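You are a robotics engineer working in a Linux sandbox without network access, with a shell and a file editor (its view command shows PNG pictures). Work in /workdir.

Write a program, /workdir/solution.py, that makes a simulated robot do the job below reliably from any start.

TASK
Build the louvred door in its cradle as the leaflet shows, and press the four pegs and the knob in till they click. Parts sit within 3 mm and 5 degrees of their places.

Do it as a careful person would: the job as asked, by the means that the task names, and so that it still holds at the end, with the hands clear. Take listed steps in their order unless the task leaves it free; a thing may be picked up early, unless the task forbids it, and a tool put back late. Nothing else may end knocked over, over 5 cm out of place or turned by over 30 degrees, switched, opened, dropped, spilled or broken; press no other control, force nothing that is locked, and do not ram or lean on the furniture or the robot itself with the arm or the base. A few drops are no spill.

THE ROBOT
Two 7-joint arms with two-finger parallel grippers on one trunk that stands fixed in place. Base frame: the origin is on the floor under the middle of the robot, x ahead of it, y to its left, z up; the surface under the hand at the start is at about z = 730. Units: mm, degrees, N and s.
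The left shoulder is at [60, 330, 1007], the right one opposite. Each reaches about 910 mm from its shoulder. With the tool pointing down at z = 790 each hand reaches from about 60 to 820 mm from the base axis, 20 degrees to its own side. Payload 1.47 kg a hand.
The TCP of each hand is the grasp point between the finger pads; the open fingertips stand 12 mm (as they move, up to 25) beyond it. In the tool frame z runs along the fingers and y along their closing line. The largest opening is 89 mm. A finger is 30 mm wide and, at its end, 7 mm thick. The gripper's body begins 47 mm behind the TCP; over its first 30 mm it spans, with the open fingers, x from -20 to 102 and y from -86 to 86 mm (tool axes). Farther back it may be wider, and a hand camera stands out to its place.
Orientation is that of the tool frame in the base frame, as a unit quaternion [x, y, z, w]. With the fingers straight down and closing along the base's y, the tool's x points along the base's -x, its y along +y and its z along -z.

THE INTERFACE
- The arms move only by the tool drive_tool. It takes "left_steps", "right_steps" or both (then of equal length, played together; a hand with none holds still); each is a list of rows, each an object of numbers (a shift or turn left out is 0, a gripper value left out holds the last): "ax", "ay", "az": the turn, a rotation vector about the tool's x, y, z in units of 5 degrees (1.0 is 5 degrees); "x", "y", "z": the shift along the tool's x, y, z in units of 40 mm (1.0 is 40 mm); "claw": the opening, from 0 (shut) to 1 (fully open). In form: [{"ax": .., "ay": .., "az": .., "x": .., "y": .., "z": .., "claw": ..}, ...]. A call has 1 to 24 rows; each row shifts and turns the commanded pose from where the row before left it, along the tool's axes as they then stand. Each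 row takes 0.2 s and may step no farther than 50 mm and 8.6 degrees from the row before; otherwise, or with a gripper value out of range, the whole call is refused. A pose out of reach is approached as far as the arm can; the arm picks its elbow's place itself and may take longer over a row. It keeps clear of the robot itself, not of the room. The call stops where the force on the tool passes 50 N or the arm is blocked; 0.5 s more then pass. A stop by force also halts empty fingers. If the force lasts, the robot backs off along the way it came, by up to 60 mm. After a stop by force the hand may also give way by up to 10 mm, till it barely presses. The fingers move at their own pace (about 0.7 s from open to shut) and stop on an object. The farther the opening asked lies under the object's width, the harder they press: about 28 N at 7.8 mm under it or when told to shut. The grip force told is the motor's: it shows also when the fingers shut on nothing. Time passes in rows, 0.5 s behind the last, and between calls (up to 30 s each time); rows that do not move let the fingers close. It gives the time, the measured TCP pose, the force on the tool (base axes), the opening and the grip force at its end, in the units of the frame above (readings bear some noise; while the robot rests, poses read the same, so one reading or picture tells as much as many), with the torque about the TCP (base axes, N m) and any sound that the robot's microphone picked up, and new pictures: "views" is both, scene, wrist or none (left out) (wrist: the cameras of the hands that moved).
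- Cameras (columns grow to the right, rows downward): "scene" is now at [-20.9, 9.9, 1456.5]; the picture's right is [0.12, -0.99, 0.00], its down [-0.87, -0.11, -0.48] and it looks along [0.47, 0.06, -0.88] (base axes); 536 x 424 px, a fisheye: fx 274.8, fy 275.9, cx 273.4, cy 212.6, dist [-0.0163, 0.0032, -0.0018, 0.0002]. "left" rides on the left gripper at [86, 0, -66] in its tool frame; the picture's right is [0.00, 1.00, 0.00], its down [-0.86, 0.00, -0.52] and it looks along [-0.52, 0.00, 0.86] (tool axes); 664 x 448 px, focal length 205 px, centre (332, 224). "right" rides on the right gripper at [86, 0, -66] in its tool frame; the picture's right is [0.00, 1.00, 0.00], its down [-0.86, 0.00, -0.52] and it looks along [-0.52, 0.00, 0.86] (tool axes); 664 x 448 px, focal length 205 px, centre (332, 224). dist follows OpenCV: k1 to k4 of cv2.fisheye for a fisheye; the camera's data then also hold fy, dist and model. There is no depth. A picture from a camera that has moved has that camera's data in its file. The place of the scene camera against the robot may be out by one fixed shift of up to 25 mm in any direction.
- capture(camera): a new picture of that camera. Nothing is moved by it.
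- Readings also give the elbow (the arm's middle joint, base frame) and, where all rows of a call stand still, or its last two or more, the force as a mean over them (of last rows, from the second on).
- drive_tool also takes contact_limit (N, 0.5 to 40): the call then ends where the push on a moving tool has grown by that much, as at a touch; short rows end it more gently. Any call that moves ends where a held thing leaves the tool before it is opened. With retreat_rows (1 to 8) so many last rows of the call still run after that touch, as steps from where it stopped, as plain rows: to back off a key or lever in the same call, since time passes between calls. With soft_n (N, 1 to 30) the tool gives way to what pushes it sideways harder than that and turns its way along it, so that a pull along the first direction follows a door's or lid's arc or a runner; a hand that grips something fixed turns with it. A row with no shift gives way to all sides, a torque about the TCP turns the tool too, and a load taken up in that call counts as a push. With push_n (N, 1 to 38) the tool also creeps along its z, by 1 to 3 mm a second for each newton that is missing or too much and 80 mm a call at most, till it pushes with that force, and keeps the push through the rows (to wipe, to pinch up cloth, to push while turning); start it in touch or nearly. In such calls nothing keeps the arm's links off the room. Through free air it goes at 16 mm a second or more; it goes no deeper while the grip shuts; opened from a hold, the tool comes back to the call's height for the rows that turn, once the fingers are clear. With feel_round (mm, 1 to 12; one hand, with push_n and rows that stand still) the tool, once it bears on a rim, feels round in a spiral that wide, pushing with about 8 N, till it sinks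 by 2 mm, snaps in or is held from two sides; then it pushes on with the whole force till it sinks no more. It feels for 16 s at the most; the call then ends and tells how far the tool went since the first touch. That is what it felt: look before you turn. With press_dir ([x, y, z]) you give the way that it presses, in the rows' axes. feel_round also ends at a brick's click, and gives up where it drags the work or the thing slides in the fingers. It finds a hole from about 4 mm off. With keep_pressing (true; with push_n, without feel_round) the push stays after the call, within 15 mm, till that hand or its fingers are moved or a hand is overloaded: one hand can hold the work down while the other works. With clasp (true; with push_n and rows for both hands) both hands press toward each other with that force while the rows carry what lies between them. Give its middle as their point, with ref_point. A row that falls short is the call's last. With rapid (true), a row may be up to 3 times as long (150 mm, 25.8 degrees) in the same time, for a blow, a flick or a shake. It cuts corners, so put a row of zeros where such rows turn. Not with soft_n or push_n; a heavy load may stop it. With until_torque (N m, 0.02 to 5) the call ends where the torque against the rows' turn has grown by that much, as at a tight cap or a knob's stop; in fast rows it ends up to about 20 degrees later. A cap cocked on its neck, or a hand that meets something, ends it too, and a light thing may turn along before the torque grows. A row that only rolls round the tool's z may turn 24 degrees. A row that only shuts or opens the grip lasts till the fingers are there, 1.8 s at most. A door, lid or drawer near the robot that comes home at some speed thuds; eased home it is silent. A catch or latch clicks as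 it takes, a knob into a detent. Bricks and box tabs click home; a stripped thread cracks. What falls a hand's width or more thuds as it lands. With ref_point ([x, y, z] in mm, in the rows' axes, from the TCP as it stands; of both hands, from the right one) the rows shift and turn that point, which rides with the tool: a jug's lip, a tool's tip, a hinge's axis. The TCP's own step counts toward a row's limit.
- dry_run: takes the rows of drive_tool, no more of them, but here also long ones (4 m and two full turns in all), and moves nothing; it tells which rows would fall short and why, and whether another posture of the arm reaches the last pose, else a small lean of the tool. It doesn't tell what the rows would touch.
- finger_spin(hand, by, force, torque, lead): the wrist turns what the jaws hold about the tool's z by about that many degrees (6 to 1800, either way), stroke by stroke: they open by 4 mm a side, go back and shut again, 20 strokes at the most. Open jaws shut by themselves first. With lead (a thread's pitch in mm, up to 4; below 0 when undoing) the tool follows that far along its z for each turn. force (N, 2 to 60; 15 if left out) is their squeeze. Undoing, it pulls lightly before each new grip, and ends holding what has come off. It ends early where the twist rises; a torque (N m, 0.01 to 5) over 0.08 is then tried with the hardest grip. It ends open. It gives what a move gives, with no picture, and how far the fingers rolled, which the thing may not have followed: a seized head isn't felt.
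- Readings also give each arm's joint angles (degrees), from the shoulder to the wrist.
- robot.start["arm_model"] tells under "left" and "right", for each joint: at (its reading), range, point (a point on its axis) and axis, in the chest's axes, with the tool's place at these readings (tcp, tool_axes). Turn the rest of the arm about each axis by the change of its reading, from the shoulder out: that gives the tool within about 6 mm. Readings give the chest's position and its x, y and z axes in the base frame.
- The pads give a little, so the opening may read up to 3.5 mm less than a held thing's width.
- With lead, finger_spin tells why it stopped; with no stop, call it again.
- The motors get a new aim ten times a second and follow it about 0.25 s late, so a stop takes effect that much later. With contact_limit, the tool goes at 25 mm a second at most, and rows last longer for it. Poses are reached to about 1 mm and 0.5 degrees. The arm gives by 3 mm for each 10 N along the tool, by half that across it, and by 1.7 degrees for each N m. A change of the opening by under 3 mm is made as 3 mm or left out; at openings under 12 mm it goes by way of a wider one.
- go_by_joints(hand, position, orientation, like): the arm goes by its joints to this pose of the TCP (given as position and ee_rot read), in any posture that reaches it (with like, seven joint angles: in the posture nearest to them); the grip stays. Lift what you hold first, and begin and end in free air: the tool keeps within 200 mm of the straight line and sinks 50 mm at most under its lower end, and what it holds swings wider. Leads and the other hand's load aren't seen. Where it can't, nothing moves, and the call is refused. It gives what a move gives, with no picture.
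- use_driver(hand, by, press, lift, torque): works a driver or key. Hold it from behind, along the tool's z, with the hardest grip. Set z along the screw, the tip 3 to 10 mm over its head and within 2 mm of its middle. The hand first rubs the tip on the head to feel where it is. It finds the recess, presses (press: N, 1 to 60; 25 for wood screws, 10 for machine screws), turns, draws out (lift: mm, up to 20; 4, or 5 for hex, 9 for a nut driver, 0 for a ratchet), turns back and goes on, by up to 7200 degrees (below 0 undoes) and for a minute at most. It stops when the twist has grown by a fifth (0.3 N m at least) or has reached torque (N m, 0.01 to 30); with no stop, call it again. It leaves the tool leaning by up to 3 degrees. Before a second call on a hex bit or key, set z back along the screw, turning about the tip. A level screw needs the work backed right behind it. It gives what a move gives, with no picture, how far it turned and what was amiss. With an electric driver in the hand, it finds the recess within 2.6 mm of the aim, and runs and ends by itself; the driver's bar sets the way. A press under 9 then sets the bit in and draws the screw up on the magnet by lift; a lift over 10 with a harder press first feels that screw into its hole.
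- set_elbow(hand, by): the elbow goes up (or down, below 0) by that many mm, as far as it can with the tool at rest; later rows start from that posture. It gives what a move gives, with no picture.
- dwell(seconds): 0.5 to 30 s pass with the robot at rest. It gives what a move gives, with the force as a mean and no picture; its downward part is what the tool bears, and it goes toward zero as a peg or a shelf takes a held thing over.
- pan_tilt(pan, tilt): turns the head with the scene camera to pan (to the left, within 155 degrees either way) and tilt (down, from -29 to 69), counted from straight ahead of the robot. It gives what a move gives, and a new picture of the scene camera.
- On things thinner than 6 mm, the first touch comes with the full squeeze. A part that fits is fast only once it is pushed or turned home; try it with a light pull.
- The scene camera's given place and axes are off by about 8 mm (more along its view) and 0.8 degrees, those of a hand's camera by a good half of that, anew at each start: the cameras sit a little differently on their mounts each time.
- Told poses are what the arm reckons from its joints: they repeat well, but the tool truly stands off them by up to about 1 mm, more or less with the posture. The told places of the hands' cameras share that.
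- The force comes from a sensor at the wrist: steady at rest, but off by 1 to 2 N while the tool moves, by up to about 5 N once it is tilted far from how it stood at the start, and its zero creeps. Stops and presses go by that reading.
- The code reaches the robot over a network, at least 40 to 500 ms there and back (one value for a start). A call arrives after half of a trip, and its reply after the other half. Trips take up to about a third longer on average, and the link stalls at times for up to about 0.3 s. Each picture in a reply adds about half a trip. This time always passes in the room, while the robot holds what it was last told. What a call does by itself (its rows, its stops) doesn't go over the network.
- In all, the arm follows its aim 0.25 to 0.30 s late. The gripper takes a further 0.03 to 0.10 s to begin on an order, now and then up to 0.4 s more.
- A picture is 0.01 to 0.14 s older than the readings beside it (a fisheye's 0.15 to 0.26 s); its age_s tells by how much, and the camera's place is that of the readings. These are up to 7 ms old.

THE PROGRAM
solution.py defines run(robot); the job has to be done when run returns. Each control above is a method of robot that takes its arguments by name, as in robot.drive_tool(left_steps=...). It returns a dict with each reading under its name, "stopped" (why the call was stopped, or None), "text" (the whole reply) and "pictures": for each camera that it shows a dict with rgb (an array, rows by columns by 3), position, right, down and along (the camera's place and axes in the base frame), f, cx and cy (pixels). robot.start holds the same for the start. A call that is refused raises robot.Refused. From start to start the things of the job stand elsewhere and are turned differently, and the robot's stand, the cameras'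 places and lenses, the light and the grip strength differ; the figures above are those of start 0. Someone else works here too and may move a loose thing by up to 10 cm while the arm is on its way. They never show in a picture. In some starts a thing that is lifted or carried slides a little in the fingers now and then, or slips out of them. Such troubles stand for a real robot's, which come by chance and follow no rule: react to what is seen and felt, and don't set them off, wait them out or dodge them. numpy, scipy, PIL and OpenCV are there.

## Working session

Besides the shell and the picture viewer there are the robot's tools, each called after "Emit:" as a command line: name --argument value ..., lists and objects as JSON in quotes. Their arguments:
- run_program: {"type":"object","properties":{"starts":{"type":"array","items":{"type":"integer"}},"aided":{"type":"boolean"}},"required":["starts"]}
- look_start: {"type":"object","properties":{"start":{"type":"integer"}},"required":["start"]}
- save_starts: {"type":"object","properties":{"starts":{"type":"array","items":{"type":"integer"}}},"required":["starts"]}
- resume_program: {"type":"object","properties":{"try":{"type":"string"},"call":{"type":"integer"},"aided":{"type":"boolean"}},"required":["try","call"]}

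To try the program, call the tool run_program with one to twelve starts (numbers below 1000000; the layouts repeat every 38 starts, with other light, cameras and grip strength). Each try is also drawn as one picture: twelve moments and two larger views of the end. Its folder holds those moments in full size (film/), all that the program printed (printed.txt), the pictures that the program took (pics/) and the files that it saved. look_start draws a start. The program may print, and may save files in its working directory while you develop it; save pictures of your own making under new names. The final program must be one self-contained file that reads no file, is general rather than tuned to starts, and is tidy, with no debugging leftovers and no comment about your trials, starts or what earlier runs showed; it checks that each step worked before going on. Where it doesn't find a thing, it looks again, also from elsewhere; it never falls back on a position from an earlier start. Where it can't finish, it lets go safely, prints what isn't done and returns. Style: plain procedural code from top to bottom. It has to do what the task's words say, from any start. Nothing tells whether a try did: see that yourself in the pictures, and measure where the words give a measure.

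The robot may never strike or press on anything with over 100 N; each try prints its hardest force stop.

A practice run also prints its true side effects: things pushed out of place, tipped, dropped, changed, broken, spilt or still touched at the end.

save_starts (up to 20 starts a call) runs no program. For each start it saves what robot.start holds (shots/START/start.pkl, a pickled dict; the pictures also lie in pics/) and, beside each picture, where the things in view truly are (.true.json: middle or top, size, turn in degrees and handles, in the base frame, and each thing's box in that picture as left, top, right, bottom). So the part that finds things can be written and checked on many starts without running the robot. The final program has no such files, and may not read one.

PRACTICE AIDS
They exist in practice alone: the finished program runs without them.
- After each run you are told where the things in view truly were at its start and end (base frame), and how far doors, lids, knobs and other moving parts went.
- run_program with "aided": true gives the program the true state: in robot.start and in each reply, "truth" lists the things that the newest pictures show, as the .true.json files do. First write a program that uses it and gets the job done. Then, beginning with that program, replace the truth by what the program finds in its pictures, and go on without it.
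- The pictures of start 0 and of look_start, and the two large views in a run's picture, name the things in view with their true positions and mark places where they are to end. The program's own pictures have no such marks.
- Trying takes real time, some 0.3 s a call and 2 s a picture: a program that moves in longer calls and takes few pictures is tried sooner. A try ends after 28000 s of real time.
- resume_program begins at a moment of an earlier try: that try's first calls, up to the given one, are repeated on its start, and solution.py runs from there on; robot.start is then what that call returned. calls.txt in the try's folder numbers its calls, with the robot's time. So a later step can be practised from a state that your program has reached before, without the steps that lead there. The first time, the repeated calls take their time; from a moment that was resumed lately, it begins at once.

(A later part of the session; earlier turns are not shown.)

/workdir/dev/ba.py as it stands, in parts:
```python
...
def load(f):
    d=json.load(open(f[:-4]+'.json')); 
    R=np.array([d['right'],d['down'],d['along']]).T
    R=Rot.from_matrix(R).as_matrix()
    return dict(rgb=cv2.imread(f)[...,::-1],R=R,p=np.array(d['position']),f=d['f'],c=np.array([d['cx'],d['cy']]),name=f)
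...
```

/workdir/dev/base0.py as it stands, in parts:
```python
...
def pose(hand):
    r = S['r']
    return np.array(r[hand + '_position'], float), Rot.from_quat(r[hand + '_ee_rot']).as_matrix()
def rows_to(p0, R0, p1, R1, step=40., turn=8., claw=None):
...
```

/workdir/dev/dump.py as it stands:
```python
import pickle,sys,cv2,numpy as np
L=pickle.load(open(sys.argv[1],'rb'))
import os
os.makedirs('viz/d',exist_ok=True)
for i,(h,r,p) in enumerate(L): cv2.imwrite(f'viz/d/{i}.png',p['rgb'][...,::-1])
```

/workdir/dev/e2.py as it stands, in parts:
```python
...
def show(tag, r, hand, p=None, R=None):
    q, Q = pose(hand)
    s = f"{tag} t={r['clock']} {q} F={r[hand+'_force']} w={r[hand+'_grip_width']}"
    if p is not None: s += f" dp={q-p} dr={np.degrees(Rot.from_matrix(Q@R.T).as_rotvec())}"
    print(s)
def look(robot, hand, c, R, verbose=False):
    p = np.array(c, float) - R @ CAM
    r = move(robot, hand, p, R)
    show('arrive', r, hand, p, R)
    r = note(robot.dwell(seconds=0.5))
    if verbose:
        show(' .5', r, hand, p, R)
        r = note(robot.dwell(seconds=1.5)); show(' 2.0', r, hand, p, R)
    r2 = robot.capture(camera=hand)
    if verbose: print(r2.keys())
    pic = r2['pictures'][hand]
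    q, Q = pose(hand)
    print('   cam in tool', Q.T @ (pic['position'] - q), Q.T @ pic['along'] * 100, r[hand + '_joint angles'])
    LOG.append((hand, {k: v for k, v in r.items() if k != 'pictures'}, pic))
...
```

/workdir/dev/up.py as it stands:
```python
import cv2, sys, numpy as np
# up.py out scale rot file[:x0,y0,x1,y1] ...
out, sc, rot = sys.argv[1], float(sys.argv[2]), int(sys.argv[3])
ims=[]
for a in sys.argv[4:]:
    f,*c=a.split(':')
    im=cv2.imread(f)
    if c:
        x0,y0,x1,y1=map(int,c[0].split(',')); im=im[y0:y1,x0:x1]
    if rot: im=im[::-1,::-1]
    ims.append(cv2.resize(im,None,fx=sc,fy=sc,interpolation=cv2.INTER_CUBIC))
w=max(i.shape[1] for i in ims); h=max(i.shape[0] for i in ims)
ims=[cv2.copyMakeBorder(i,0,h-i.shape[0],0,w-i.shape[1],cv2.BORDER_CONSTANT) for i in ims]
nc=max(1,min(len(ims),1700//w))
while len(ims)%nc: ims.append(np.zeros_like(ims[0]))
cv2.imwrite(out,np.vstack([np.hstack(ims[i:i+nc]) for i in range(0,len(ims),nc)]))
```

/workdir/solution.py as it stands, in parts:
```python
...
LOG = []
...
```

View /workdir/viz/a.png

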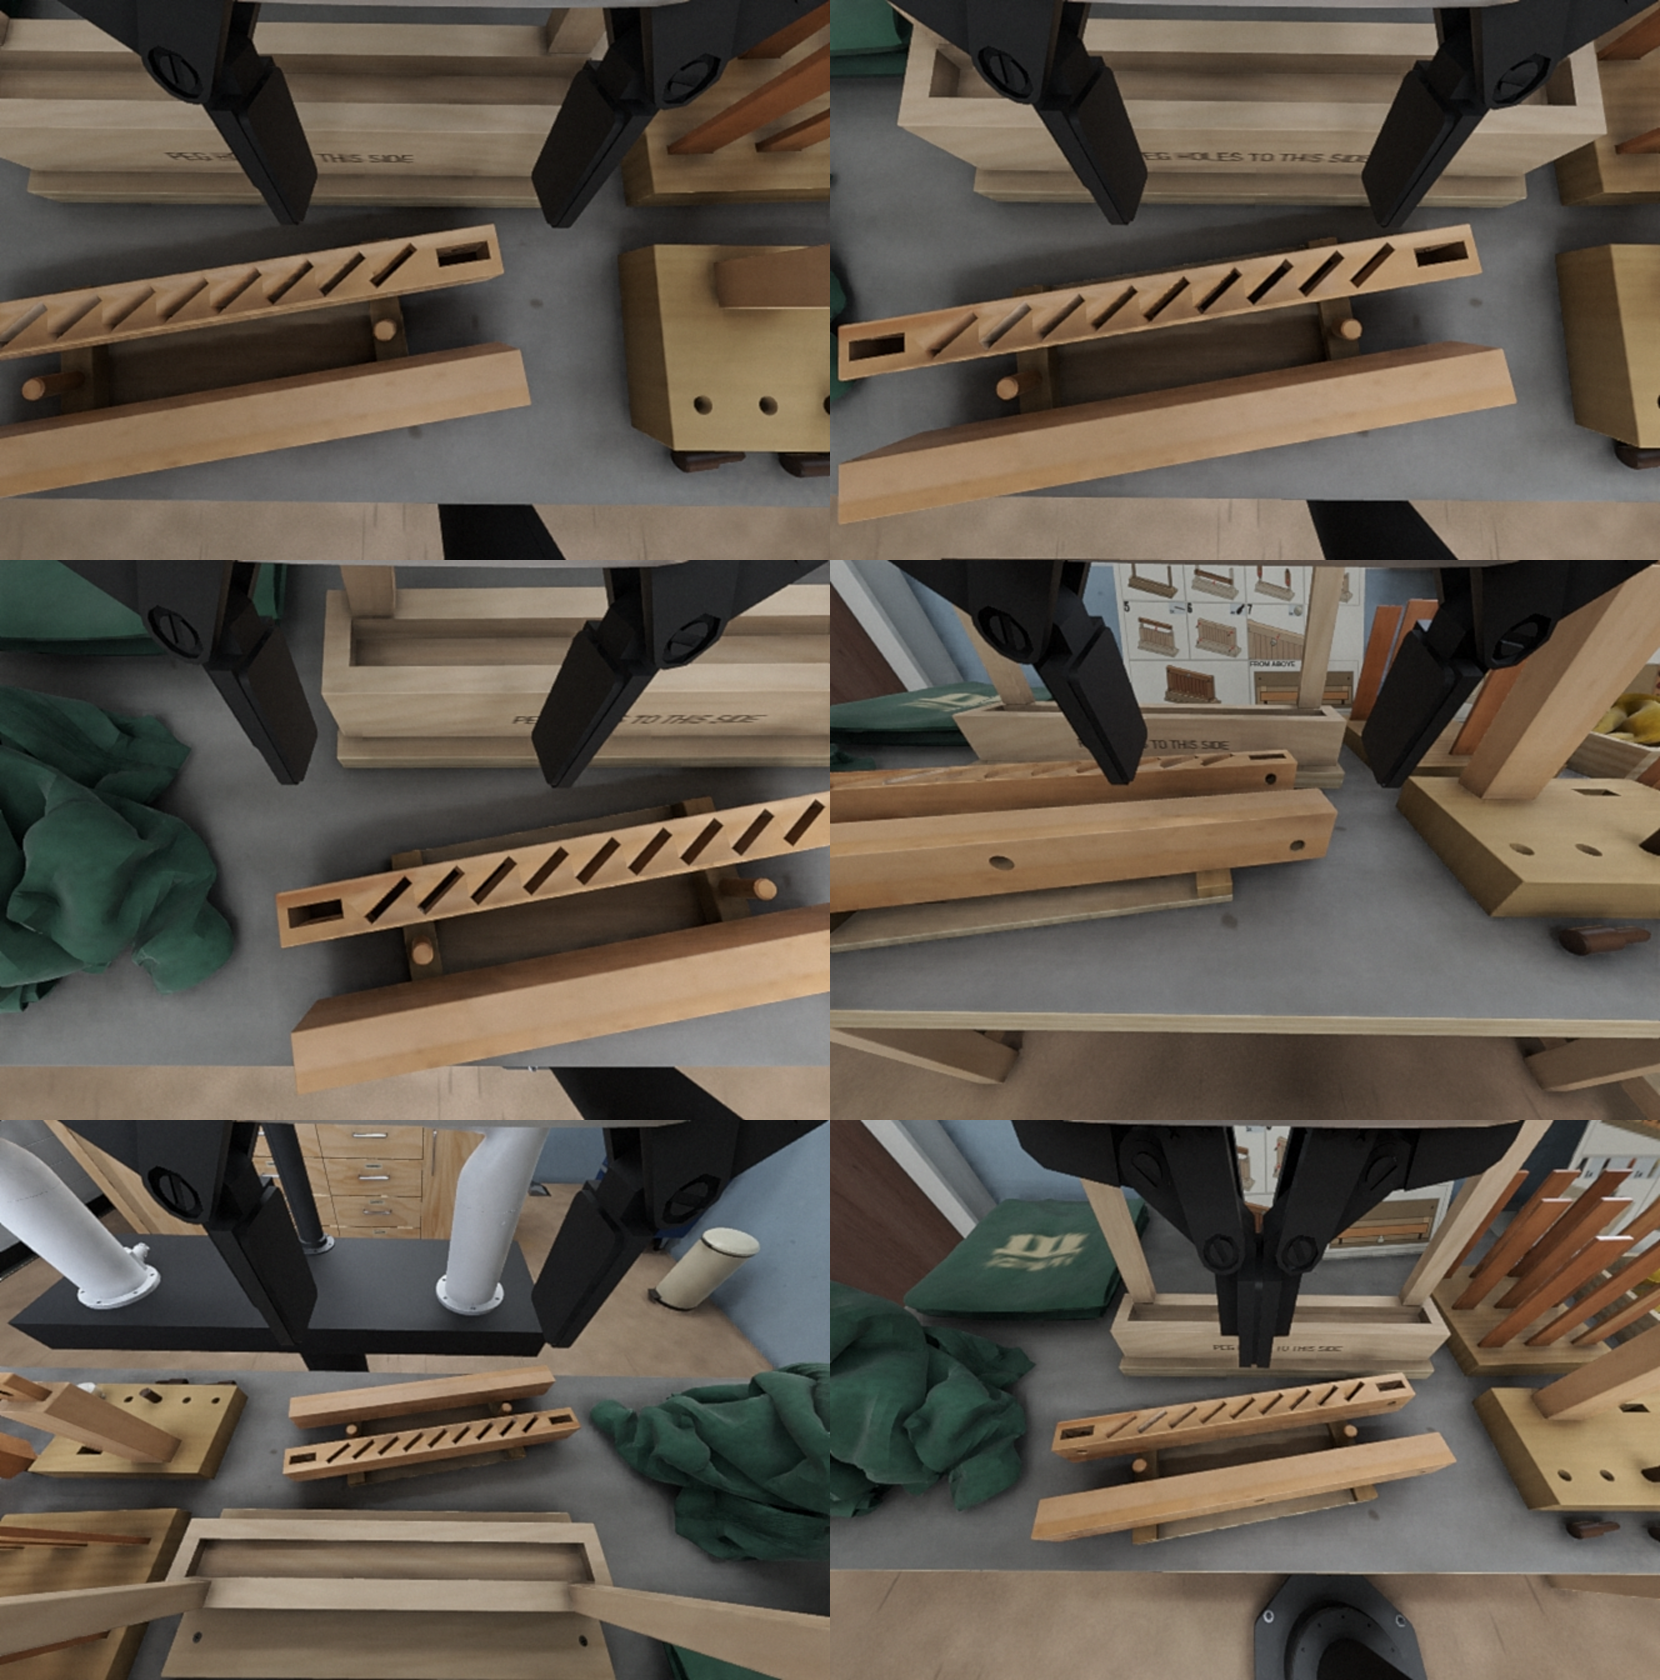

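```bash
cd /workdir; cat > dev/vis0.py <<'EOF'
import numpy as np, cv2, pickle
from scipy.spatial.transform import Rotation as Rot
from scipy.optimize import least_squares
np.set_printoptions(precision=2, suppress=True, linewidth=200)
def rv(v): return Rot.from_rotvec(np.radians(v)).as_matrix()
MR = np.array([[0,1,0],[-0.8565,0,-0.5161],[-0.5161,0,0.8565]]).T
MR = Rot.from_matrix(MR).as_matrix()
def mkview(h,r,p,src='pic'):
    Rc=Rot.from_matrix(np.array([p['right'],p['down'],p['along']]).T).as_matrix()
    Rt=Rc@MR.T
    pt=np.array(r[h+'_position']) if src=='tcp' else p['position']-Rt@np.array([86.5,0,-66])
    return dict(hand=h,rgb=p['rgb'],im=cv2.GaussianBlur(p['rgb'].astype(np.float32),(0,0),0.6),Rt=Rt,pt=pt,f=p['f'],c=np.array([p['cx'],p['cy']])-0.5,w=r[h+'_grip_width'],q=np.array(r[h+'_joint angles']))
def cam(v,m):
    return v['Rt']@MR@rv(m[3:6]), v['pt']+v['Rt']@(np.array([86.5,0,-66])+m[:3])
def proj(v,m,X):
    R,C=cam(v,m); Y=(X-C)@R
    return Y[...,:2]/Y[...,2:]*v['f']*(1+(m[6]/100 if len(m)>6 else 0))+v['c'],Y[...,2]
def box_edges(lo,hi):
    lo,hi=np.array(lo,float),np.array(hi,float); E=[]; I=np.eye(3)
    for k in range(3):
        i,j=(k+1)%3,(k+2)%3
        for si in (0,1):
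            for sj in (0,1):
                a=lo.copy(); a[i]=(lo,hi)[si][i]; a[j]=(lo,hi)[sj][j]; b=a.copy(); b[k]=hi[k]
                E.append([a,b,I[i]*(2*si-1),I[j]*(2*sj-1)])
    return E
def rim(P,n):
    P=np.array(P,float); n=np.array(n,float)
    return [[P[i-1],P[i],n,n] for i in range(len(P))]
def hidden(X,C,boxes):
    out=np.zeros(len(X),bool)
    for R,p,lo,hi in boxes:
        o=(C-p)@R; d=(X-C)@R; d=np.where(abs(d)<1e-9,1e-9,d)
        t1=(lo-o)/d; t2=(hi-o)/d
        tn=np.minimum(t1,t2).max(1); tf=np.maximum(t1,t2).min(1)
        out|=(tn<tf)&(tn<1)&(tf>0)
    return out
def grip_boxes(v):
    h=v['w']/2; B=[]
    for s in (-1,1):
        for lo,hi in (([-19,h-3,-60],[19,h+14,16+13*(1-h/44)]),([-24,0,-90],[24,h+45,-22])):
            lo,hi=np.array(lo,float),np.array(hi,float)
            if s<0: lo[1],hi[1]=-hi[1],-lo[1]
            B.append((v['Rt'],v['pt'],lo,hi))
    B.append((v['Rt'],v['pt'],np.array([-40,-70,-150.]),np.array([42,70,-48.])))
    return B
def search(v,uv,n,L):
    s=np.arange(-L-1,L+1.01,0.5); t=np.c_[-n[:,1],n[:,0]]
    pr=0
    for k in (-1,0,1):
        P=(uv[:,None]+s[None,:,None]*n[:,None]+k*t[:,None]).astype(np.float32)
        pr=pr+cv2.remap(v['im'],P[...,0],P[...,1],cv2.INTER_CUBIC,borderMode=cv2.BORDER_REPLICATE)/3
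    g=np.linalg.norm(pr[:,2:]-pr[:,:-2],axis=2); s=s[1:-1]
    pk=(g[:,1:-1]>=g[:,2:])&(g[:,1:-1]>g[:,:-2])
    sc=np.where(pk,np.sqrt(g[:,1:-1])*np.exp(-0.5*(s[1:-1]/(0.7*L))**2),0)
    j=sc.argmax(1)+1; i=np.arange(len(uv))
    a,b,c=g[i,j-1],g[i,j],g[i,j+1]
    off=s[j]+0.25*(a-c)/np.minimum(a-2*b+c,-1e-6)
    return off,np.where(sc.max(1)>0,b,0)
def fit(views,build,x0,Ls=(6,4,3,2,2),prior=None,step=3.,verbose=True,thr=6):
    """build(x,view_index)->(edges Nx4x3 world, boxes, mount)"""
    x=np.array(x0,float)
    for L in Ls:
        obs=[]
        for k,v in enumerate(views):
            E,B,m=build(x,k); R,C=cam(v,m)
            ln=np.linalg.norm(E[:,1]-E[:,0],axis=1); cnt=np.maximum(1,(ln/step).astype(int))
            e=np.repeat(np.arange(len(E)),cnt); t=np.concatenate([(np.arange(c)+0.5+0.3*(c>1))/(c+0.6*(c>1)) for c in cnt])
            X=E[e,0]+t[:,None]*(E[e,1]-E[e,0]); d=C-X; d/=np.linalg.norm(d,axis=1)[:,None]
            f1,f2=np.sum(d*E[e,2],1),np.sum(d*E[e,3],1)
            uv,z=proj(v,m,X)
            ok=(np.maximum(f1,f2)>0.12)&(z>20)&(uv[:,0]>5)&(uv[:,0]<658)&(uv[:,1]>5)&(uv[:,1]<442)
            ok&=~hidden(X,C,[(a,b,lo+0.4,hi-0.4) for a,b,lo,hi in B]+(grip_boxes(v) if v.get('mask',1) else []))
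            e,t,X,uv=e[ok],t[ok],X[ok],uv[ok]
            if not len(e): obs.append(None); continue
            T=proj(v,m,X+(E[e,1]-E[e,0])/ln[e,None]*0.1)[0]-uv; T/=np.linalg.norm(T,axis=1)[:,None]
            n=np.c_[-T[:,1],T[:,0]]
            off,g=search(v,uv,n,L); ok=g>thr
            v['pts']=(uv,uv+off[:,None]*n,ok)
            obs.append((e[ok],t[ok],(uv+off[:,None]*n)[ok],n[ok],np.minimum(1,g[ok]/25)))
        def res(x):
            out=[]
            for k,(v,o) in enumerate(zip(views,obs)):
                if o is None: continue
                E,B,m=build(x,k); e,t,q,n,w=o
                out.append(w*np.sum((proj(v,m,E[e,0]+t[:,None]*(E[e,1]-E[e,0]))[0]-q)*n,1))
            return out
        pr=(lambda x:(x-x0)/prior*0.3) if prior is not None else (lambda x:(x-x0)*1e-3)
        r=least_squares(lambda x:np.concatenate(res(x)+[pr(x)]),x,loss='cauchy',f_scale=0.15*L,max_nfev=8,diff_step=None)
        x=r.x
    if verbose: print('med',[round(float(np.median(abs(a))),2) for a in res(x) if len(a)], 'n',len(r.fun))
    return x
def draw(v,E,B,m,sc=2,col=(0,255,0)):
    im=cv2.resize(v['rgb'][...,::-1],None,fx=sc,fy=sc,interpolation=cv2.INTER_CUBIC)
    R,C=cam(v,m)
    for a,b,n1,n2 in E:
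        t=np.linspace(0,1,max(2,int(np.linalg.norm(b-a)/2)))[:,None]; X=a+t*(b-a); d=C-X
        ok=(np.maximum(d@n1,d@n2)>0)&~hidden(X,C,[(a,b,lo+0.4,hi-0.4) for a,b,lo,hi in B]+(grip_boxes(v) if v.get('mask',1) else []))
        uv,z=proj(v,m,X)
        for q in uv[ok&(z>10)]:
            x,y=np.round((q+0.5)*sc-0.5).astype(int)
            if 0<=x<im.shape[1] and 0<=y<im.shape[0]: im[y,x]=col
    return im
def place(E,B,R,p):
    E=np.array(E,float)@R.T; E[:,:2]+=p
    return E,[(R,np.array(p,float),np.array(lo,float),np.array(hi,float)) for lo,hi in B]
def ortho(v,m,o,ax,ay,xr,yr,sc):
    xs=np.arange(xr[0],xr[1],1/sc)+0.5/sc; ys=np.arange(yr[0],yr[1],1/sc)+0.5/sc
    X=o+xs[None,:,None]*ax+ys[:,None,None]*ay
    uv,z=proj(v,m,X); uv=uv.astype(np.float32)
    return cv2.remap(v['rgb'],uv[...,0],uv[...,1],cv2.INTER_CUBIC)[...,::-1].copy()
def grid(im,xr,yr,sc,d=10):
    im=cv2.copyMakeBorder(im,14,0,34,0,cv2.BORDER_CONSTANT)
    for x in np.arange(np.ceil(xr[0]/d)*d,xr[1],d):
        u=int(34+(x-xr[0])*sc); cv2.line(im,(u,10),(u,18),(0,255,255)); cv2.putText(im,str(int(x)),(u-10,9),0,0.33,(255,255,255))
        for y in np.arange(np.ceil(yr[0]/d)*d,yr[1],d): cv2.circle(im,(u,int(14+(y-yr[0])*sc)),1,(255,255,0),-1)
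    for y in np.arange(np.ceil(yr[0]/d)*d,yr[1],d):
        u=int(14+(y-yr[0])*sc); cv2.putText(im,str(int(y)),(0,u+4),0,0.33,(255,255,255))
    return im
EOF
cat > dev/m1.py <<'EOF'
import sys; sys.path.insert(0,'dev')
from vis0 import *
L=pickle.load(open('runs/005_start0/log.pkl','rb'))
def stile(d):
    E=box_edges([-14,-170,-17],[14,170,17])
    return E,[([-14,-170,-17],[14,170,17])]
for src in ('tcp','pic'):
    views=[mkview(*l,src) for l in L[:17]]
    def build(x,k):
        E,B=stile(x)
        E1,B1=place(E,B,rv([0,0,x[10]]),x[7:10]); E2,B2=place(E,B,rv([0,0,x[14]]),x[11:14])
        return np.concatenate([E1,E2]),B1+B2,x[:7]
    x=fit(views,build,[0,0,0,0,0,0,0,377,256,763,10,310,244,763,10],Ls=(10,8,6,4,3,2,2))
    print(src,x)
    pickle.dump(x,open(f'dev/x_{src}.pkl','wb'))
cv2.imwrite('viz/a.png',np.vstack([draw(views[k],*build(x,k)) for k in (10,15)]))
EOF
time python3 dev/m1.py
```

```text
med [0.24, 0.27, 0.42, 0.31, 0.15, 0.09, 0.12, 0.09, 0.09, 0.3, 0.13, 0.15, 0.21, 0.22, 0.35, 0.29, 0.45] n 9809
tcp [ -5.62   3.4    5.02  -0.37  -0.07  -0.5    0.48 376.79 255.44 764.97   9.95 309.72 243.64 764.53  10.  ]
med [0.31, 0.31, 0.26, 0.17, 0.09, 0.08, 0.12, 0.1, 0.12, 0.26, 0.14, 0.18, 0.19, 0.3, 0.28, 0.26, 0.66] n 9838
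pic [ -5.24   3.01   4.82  -0.42  -0.04  -0.52   0.56 377.49 255.69 766.51   9.98 310.37 243.9  766.    10.03]
real	0m4.157s
user	0m7.410s
sys	0m0.184s
```

```bash
cd /workdir; cat > dev/m2.py <<'EOF'
import sys; sys.path.insert(0,'dev')
from vis0 import *
L=pickle.load(open('runs/005_start0/log.pkl','rb'))
views=[mkview(*l,'tcp') for l in L[:17]]
x=pickle.load(open('dev/x_tcp.pkl','rb')); m=x[:7]
R=rv([0,0,x[10]]); o=x[7:10]+[0,0,17]
ims=[]
for k,yr in ((9,(-175,-45)),(10,(-65,65)),(12,(45,175))):
    ims.append(grid(ortho(views[k],m,o,R[:,1],R[:,0],yr,(-18,18),12),yr,(-18,18),12,5))
cv2.imwrite('viz/a.png',np.vstack(ims))
# triangulate cradle corners from picks in the 180-degree turned, 1.25x sheet
def px(u,v,ox,oy): return np.array([664-(u-ox)/1.25,448-(v-oy)/1.25])-0.5
def tri(*obs):
    A=np.zeros((3,3)); b=np.zeros(3)
    for k,uv in obs:
        Rc,C=cam(views[k],m); d=Rc@np.r_[(uv-views[k]['c'])/205.3,1]; d/=np.linalg.norm(d); M=np.eye(3)-np.outer(d,d); A+=M; b+=M@C
    return np.linalg.solve(A,b)
print('front left top',tri((10,px(899,125,830,0)),(12,px(322,694,0,560)),(6,px(612,1612,0,1120)) ),tri((10,px(899,125,830,0)),(12,px(322,694,0,560))))
print('front right top',tri((10,px(1606,134,830,0)),(15,px(1343,714,830,560))))
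print('base front left',tri((10,px(974,191,830,0)),(12,px(337,757,0,560))))
print('inner front left',tri((10,px(929,98,830,0)),(12,px(350,666,0,560))))
print('inner back left',tri((10,px(936,43,830,0)),(12,px(350,620,0,560))))
EOF
python3 dev/m2.py
```

```text
front left top [510.54 425.77 750.01] [469.79 401.17 788.98]
front right top [459.59  35.84 801.09]
base front left [454.44 406.69 743.23]
inner front left [485.  385.6 790.4]
inner back left [517.91 387.09 788.82]
```

View /workdir/viz/a.png

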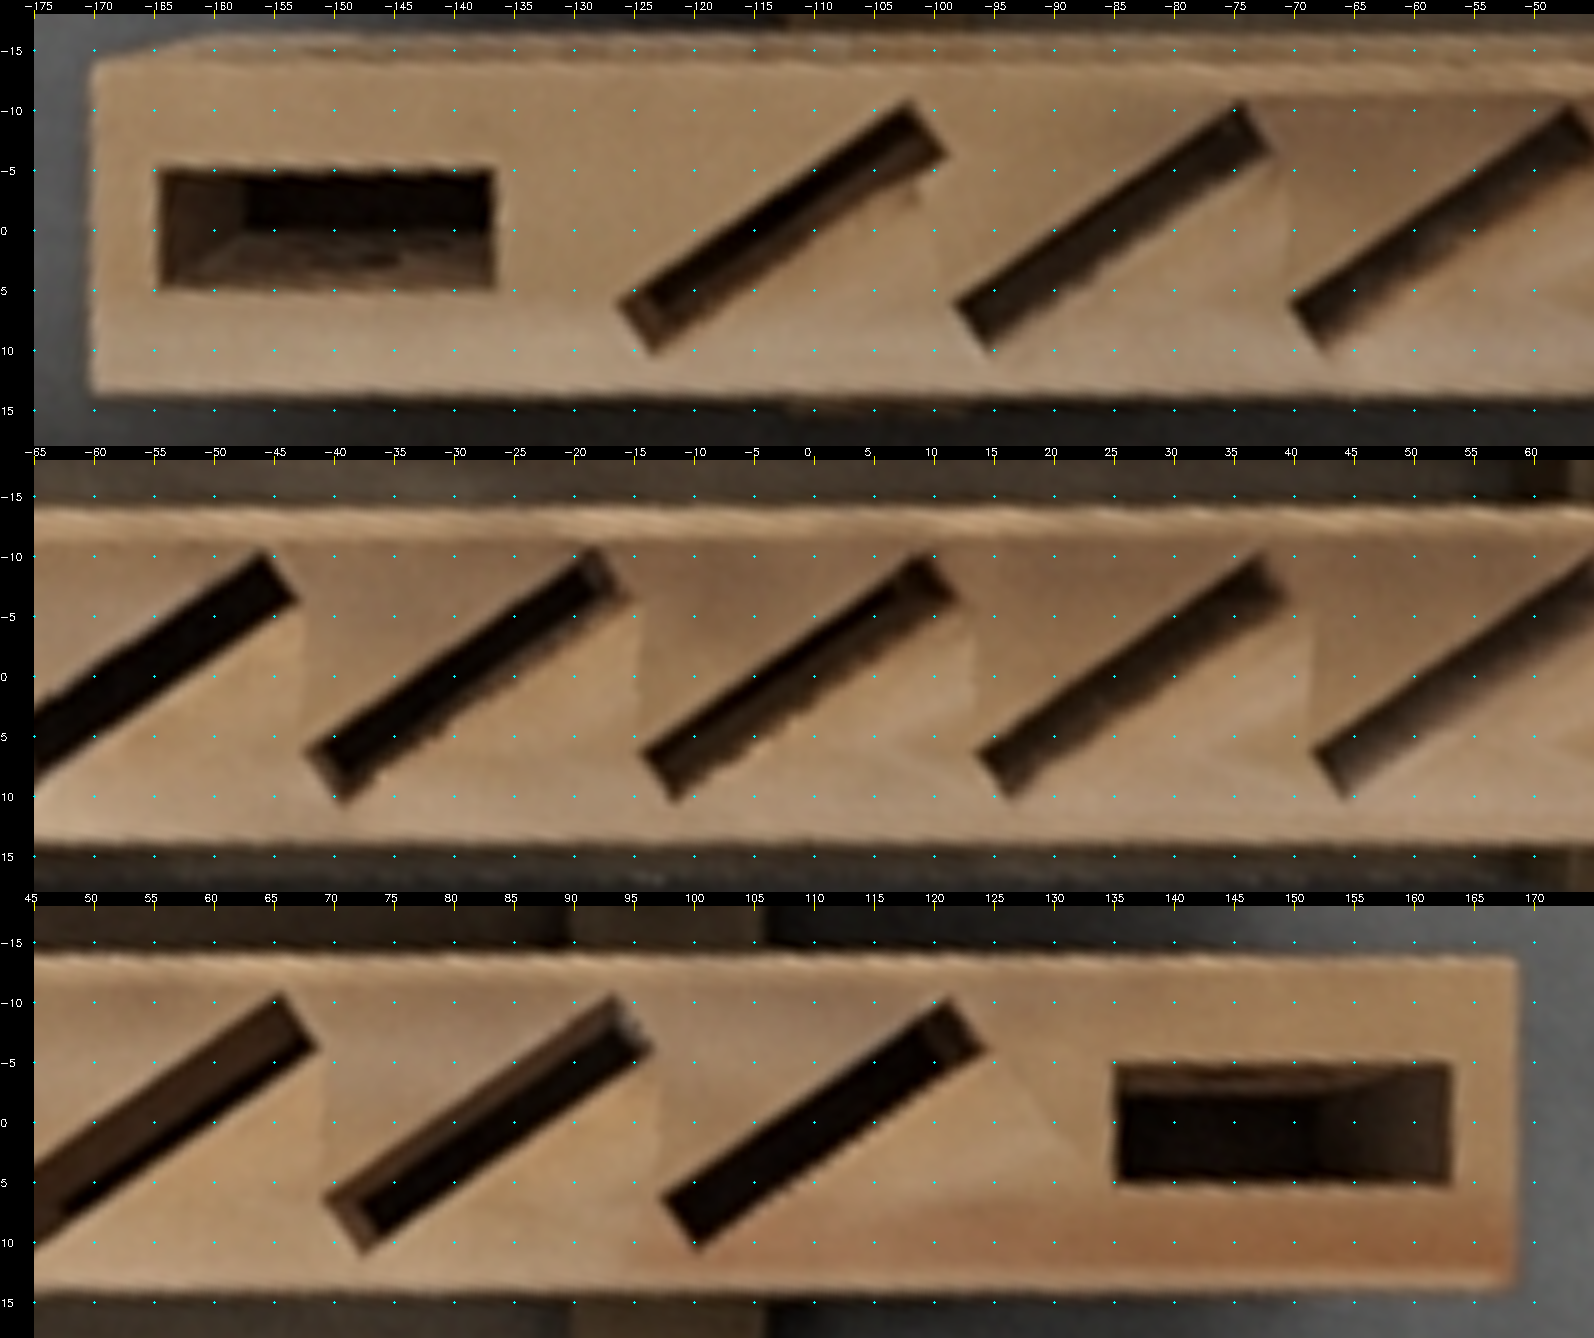

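```bash
cd /workdir; cat > dev/base1.py <<'EOF'
import numpy as np, cv2, pickle, time
from scipy.spatial.transform import Rotation as Rot
np.set_printoptions(precision=2, suppress=True, linewidth=200)
S = {}; CMD = {}; LOG = []
def pose(hand):
    r = S['r']
    return np.array(r[hand + '_position'], float), Rot.from_quat(r[hand + '_ee_rot']).as_matrix()
def begin(robot):
    S['r'] = robot.start; S['robot'] = robot
    for h in ('left', 'right'): CMD[h] = pose(h)
def extra(r):
    return [l for l in r['text'].split('\n') if not l.startswith(('left_', 'right_', 'chest', 'head', 'clock', 'left joints', 'right joints', 'stops so'))]
def show(tag, hand):
    r = S['r']; q, Q = pose(hand); p, R = CMD[hand]
    print(f"{tag} t={r['clock']} {q} F={r[hand+'_force']} M={r[hand+'_moment']} w={r[hand+'_grip_width']}/{r[hand+'_finger_force']} dp={q-p} dr={np.degrees(Rot.from_matrix(Q@R.T).as_rotvec())}", *extra(r))
def rows_to(p0, R0, p1, R1, step=40., turn=8., claw=None):
    rv = Rot.from_matrix(R0.T @ R1).as_rotvec()
    n = int(max(1, np.ceil(np.linalg.norm(p1 - p0) / step), np.ceil(np.degrees(np.linalg.norm(rv)) / turn)))
    rows = []
    for i in range(n):
        R = R0 @ Rot.from_rotvec(rv * i / n).as_matrix()
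        d = R.T @ (p1 - p0) / n / 40
        a = np.degrees(rv) / n / 5
        row = dict(x=d[0], y=d[1], z=d[2], ax=a[0], ay=a[1], az=a[2])
        if claw is not None: row['claw'] = claw
        rows.append({k: float(v) for k, v in row.items()})
    return rows
def move(hand, p, R=None, tag=None, rest=0, **kw):
    p0, R0 = CMD[hand]; p = np.array(p, float)
    if R is None: R = R0
    rk = {k: kw.pop(k) for k in ('step', 'turn', 'claw') if k in kw}
    rows = rows_to(p0, R0, p, R, **rk) + [{}] * rest
    CMD[hand] = p, R
    for i in range(0, len(rows), 24):
        r = S['r'] = S['robot'].drive_tool(**{hand + '_steps': rows[i:i + 24]}, **kw)
        if r['stopped']: break
    if tag or r['stopped'] or extra(r): show(tag, hand)
    if r['stopped'] or 'measured one' in r['text'] or np.linalg.norm(pose(hand)[0] - p) > 5: CMD[hand] = pose(hand)
    return r
def rel(hand, d, **kw): return move(hand, CMD[hand][0] + d, **kw)
def claw(hand, w, tag=None):
    r = S['r'] = S['robot'].drive_tool(**{hand + '_steps': [dict(claw=w / 89)]})
    if tag: show(tag, hand)
def ori(yaw=0, pitch=0, roll=0):
    return Rot.from_euler('z', yaw, degrees=True).as_matrix() @ Rot.from_euler('y', -pitch, degrees=True).as_matrix() @ Rot.from_euler('x', roll, degrees=True).as_matrix() @ np.diag([-1., 1, -1])
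CAM = np.array([86., 0, -66])
def snap(hand):
    c = S['robot'].capture(camera=hand)
    r = {k: v for k, v in S['r'].items() if k != 'pictures'}; r['truth'] = c.get('truth')
    LOG.append((hand, r, c['pictures'][hand])); print('pic', len(LOG) - 1, hand)
    pickle.dump(LOG, open('log.pkl', 'wb'))
def look(hand, c, R, **kw):
    move(hand, np.array(c, float) - R @ CAM, R, rest=2, **kw); snap(hand)
EOF
cat > dev/e3.py <<'EOF'
def run(robot):
    begin(robot); h = 'right'
    move('left', [400, 300, 1080])
    look(h, [340, -130, 1060], ori(0, -20))
    look(h, [400, -30, 1040], ori(-90, -10))
    look(h, [470, -80, 1060], ori(-135, -10))
    look(h, [400, -200, 1040], ori(-45, -10))
    look(h, [300, -140, 1000], ori(0, 0))
    look(h, [440, -130, 945], ori(0, 15))
    look(h, [440, -160, 945], ori(0, 15))
    look(h, [300, -100, 965], ori(0, 15))
    move(h, [280, -150, 950], ori(0, 0))
    look(h, [230, -160, 860], ori(0, 0))
    look(h, [230, -110, 850], ori(0, -10))
    look(h, [230, -220, 850], ori(0, -10))
    move(h, [280, -150, 1000], ori(0, 0))
    move(h, [482, -51, 980], ori(-87), claw=0.35, rest=2); snap(h)
    move(h, [482, -51, 881], rest=2, tag='at'); snap(h)
    claw(h, 0, 'shut'); snap(h)
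    rel(h, [0, 0, 50], step=10, tag='up'); snap(h)
    move(h, [482, -51, 1120], rest=2); snap(h)
    move(h, [560, 100, 1160], ori(-87), rest=2, tag='show'); snap(h)
    move('left', [330, 300, 1080])
    look('left', [330, 200, 1080], ori(0, 59))
    look('left', [330, 100, 1180], ori(0, 59))
    look('left', [400, 100, 1080], ori(0, 59))
    look('left', [420, 100, 1010], ori(0, 59))
    move('left', CMD['left'][0] - [90, 0, 0])
    move(h, [560, 100, 1160], ori(0), rest=2)
    look('left', [330, 100, 1180], ori(0, 59))
    look('left', [420, 100, 1010], ori(0, 59))
    look('left', [330, 100, 1080], ori(0, 59))
EOF
cat dev/base1.py dev/e3.py > solution.py
```

```text
(no output)
```

Emit:
run_program --starts '[0]' --aided true

```text
start 0: the program ran to its end; ended at 70 s after 54 calls; force stops 1, the hardest at 61 N; side effects: door slat1 is still touched; picture: runs/006_start0/film.png
truly, at the start (base frame, mm): hinge stile middle [377.0, 256.0, 763.0], turned -80.0 degrees; knob stile middle [310.0, 244.0, 763.0], turned -80.0 degrees; tenoned rail middle [390.0, -70.0, 820.0], turned -90.0 degrees; tenoned rail middle [401.0, -232.0, 814.0], turned -127.0 degrees; louvre slat middle [482.0, -51.0, 808.0], turned -87.0 degrees; louvre slat middle [485.0, -111.0, 808.0], turned -87.0 degrees; louvre slat middle [488.0, -171.0, 808.0], turned -87.0 degrees; louvre slat middle [552.0, -48.0, 808.0], turned -87.0 degrees; louvre slat middle [555.0, -108.0, 808.0], turned -87.0 degrees; louvre slat middle [558.0, -168.0, 808.0], turned -87.0 degrees; louvre slat middle [622.0, -45.0, 808.0], turned -87.0 degrees; louvre slat middle [625.0, -105.0, 808.0], turned -87.0 degrees; louvre slat middle [628.0, -165.0, 808.0], turned -87.0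 degrees; walnut peg middle [276.0, -133.0, 736.0], turned -87.0 degrees; walnut peg middle [279.0, -60.0, 736.0], turned -83.0 degrees; walnut peg middle [320.0, -110.0, 759.0], turned 90.0 degrees
truly, at the end (base frame, mm): hinge stile middle [377.0, 256.0, 763.0], turned -80.0 degrees; knob stile middle [310.0, 244.0, 763.0], turned -80.0 degrees; tenoned rail middle [382.0, -65.0, 820.0], turned -86.0 degrees; tenoned rail middle [401.0, -232.0, 814.0], turned -127.0 degrees; louvre slat middle [532.0, 40.0, 1070.0], turned -85.0 degrees; louvre slat middle [485.0, -111.0, 808.0], turned -87.0 degrees; louvre slat middle [488.0, -171.0, 808.0], turned -87.0 degrees; louvre slat middle [552.0, -48.0, 808.0], turned -87.0 degrees; louvre slat middle [555.0, -108.0, 808.0], turned -87.0 degrees; louvre slat middle [558.0, -168.0, 808.0], turned -87.0 degrees; louvre slat middle [622.0, -45.0, 808.0], turned -87.0 degrees; louvre slat middle [625.0, -105.0, 808.0], turned -87.0 degrees; louvre slat middle [628.0, -165.0, 808.0], turned -87.0 degrees; walnut peg middle [253.0, -186.0, 736.0], turned 179.0 degrees; walnut peg middle [312.0, -229.0, 736.0], turned -172.0 degrees; white knob middle [321.0, -186.0, 766.0], turned 108.0 degrees
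pic 0 right
pic 1 right
pic 2 right
pic 3 right
pic 4 right
pic 5 right
pic 6 right
pic 7 right
pic 8 right
None t=28.9 [ 316.2 -115.7  791.9] F=[0.0, -0.5, 3.1] M=[0.16, -0.04, 0.0] w=89.6/0.7 dp=[12.97 -5.7  21.83] dr=[-0.52 -3.12 -0.65] stopped in row 3 (right hand): the force on the tool passed its limit at 61 N (the readings are from after the stop); the commanded pose is now the measured one
pic 9 right
pic 10 right
pic 11 right
at t=39.0 [481.7 -53.1 879.1] F=[0.1, -0.3, 0.7] M=[0.04, 0.01, 0.0] w=30.8/0.0 dp=[-0.3 -2.1 -1.9] dr=[0.15 0.49 0.08]
pic 12 right
shut t=40.7 [482.  -53.1 879.3] F=[0.8, -0.2, 0.8] M=[0.04, -0.13, -0.01] w=6.0/27.2 dp=[ 0.  -2.1 -1.7] dr=[ 0.32  0.33 -0.  ]
pic 13 right
up t=42.8 [482.3 -53.  929.5] F=[0.2, 0.2, 0.4] M=[-0.04, 0.04, 0.0] w=6.0/27.2 dp=[ 0.3 -2.  -1.5] dr=[0.23 0.57 0.08]
pic 14 right
pic 15 right
show t=47.4 [ 531.7   39.1 1142. ] F=[0.0, -0.2, 0.5] M=[0.05, -0.02, 0.0] w=6.0/27.3 dp=[-28.3 -60.9 -18. ] dr=[0.15 0.49 0.08] right hand out of reach, approached as far as the arm can: row 4 (row 4: the arm is stretched; short by 32.0 mm and 0.0 degrees)
pic 16 right
pic 17 left
pic 18 left
pic 19 left
pic 20 left
None t=62.2 [ 531.8   38.7 1142.7] F=[0.2, -0.4, 0.3] M=[0.05, 0.03, 0.01] w=6.0/26.8 dp=[-28.2 -61.3 -17.3] dr=[ -0.13   0.5  -85.87] right hand out of reach, approached as far as the arm can: row 1 (row 1: the arm is stretched; short by 6.0 mm and 6.0 degrees)
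pic 21 left
pic 22 left
pic 23 left
```

```bash
cd /workdir; D=$(ls -d runs/* | tail -1); python3 dev/dump.py $D/log.pkl; python3 dev/up.py viz/a.png 1.25 1 viz/d/{5,7,8,10,13,16}.png; python3 dev/up.py viz/b.png 1.25 1 viz/d/{17,18,19,20,21,22}.png
```

```text
(no output)
```

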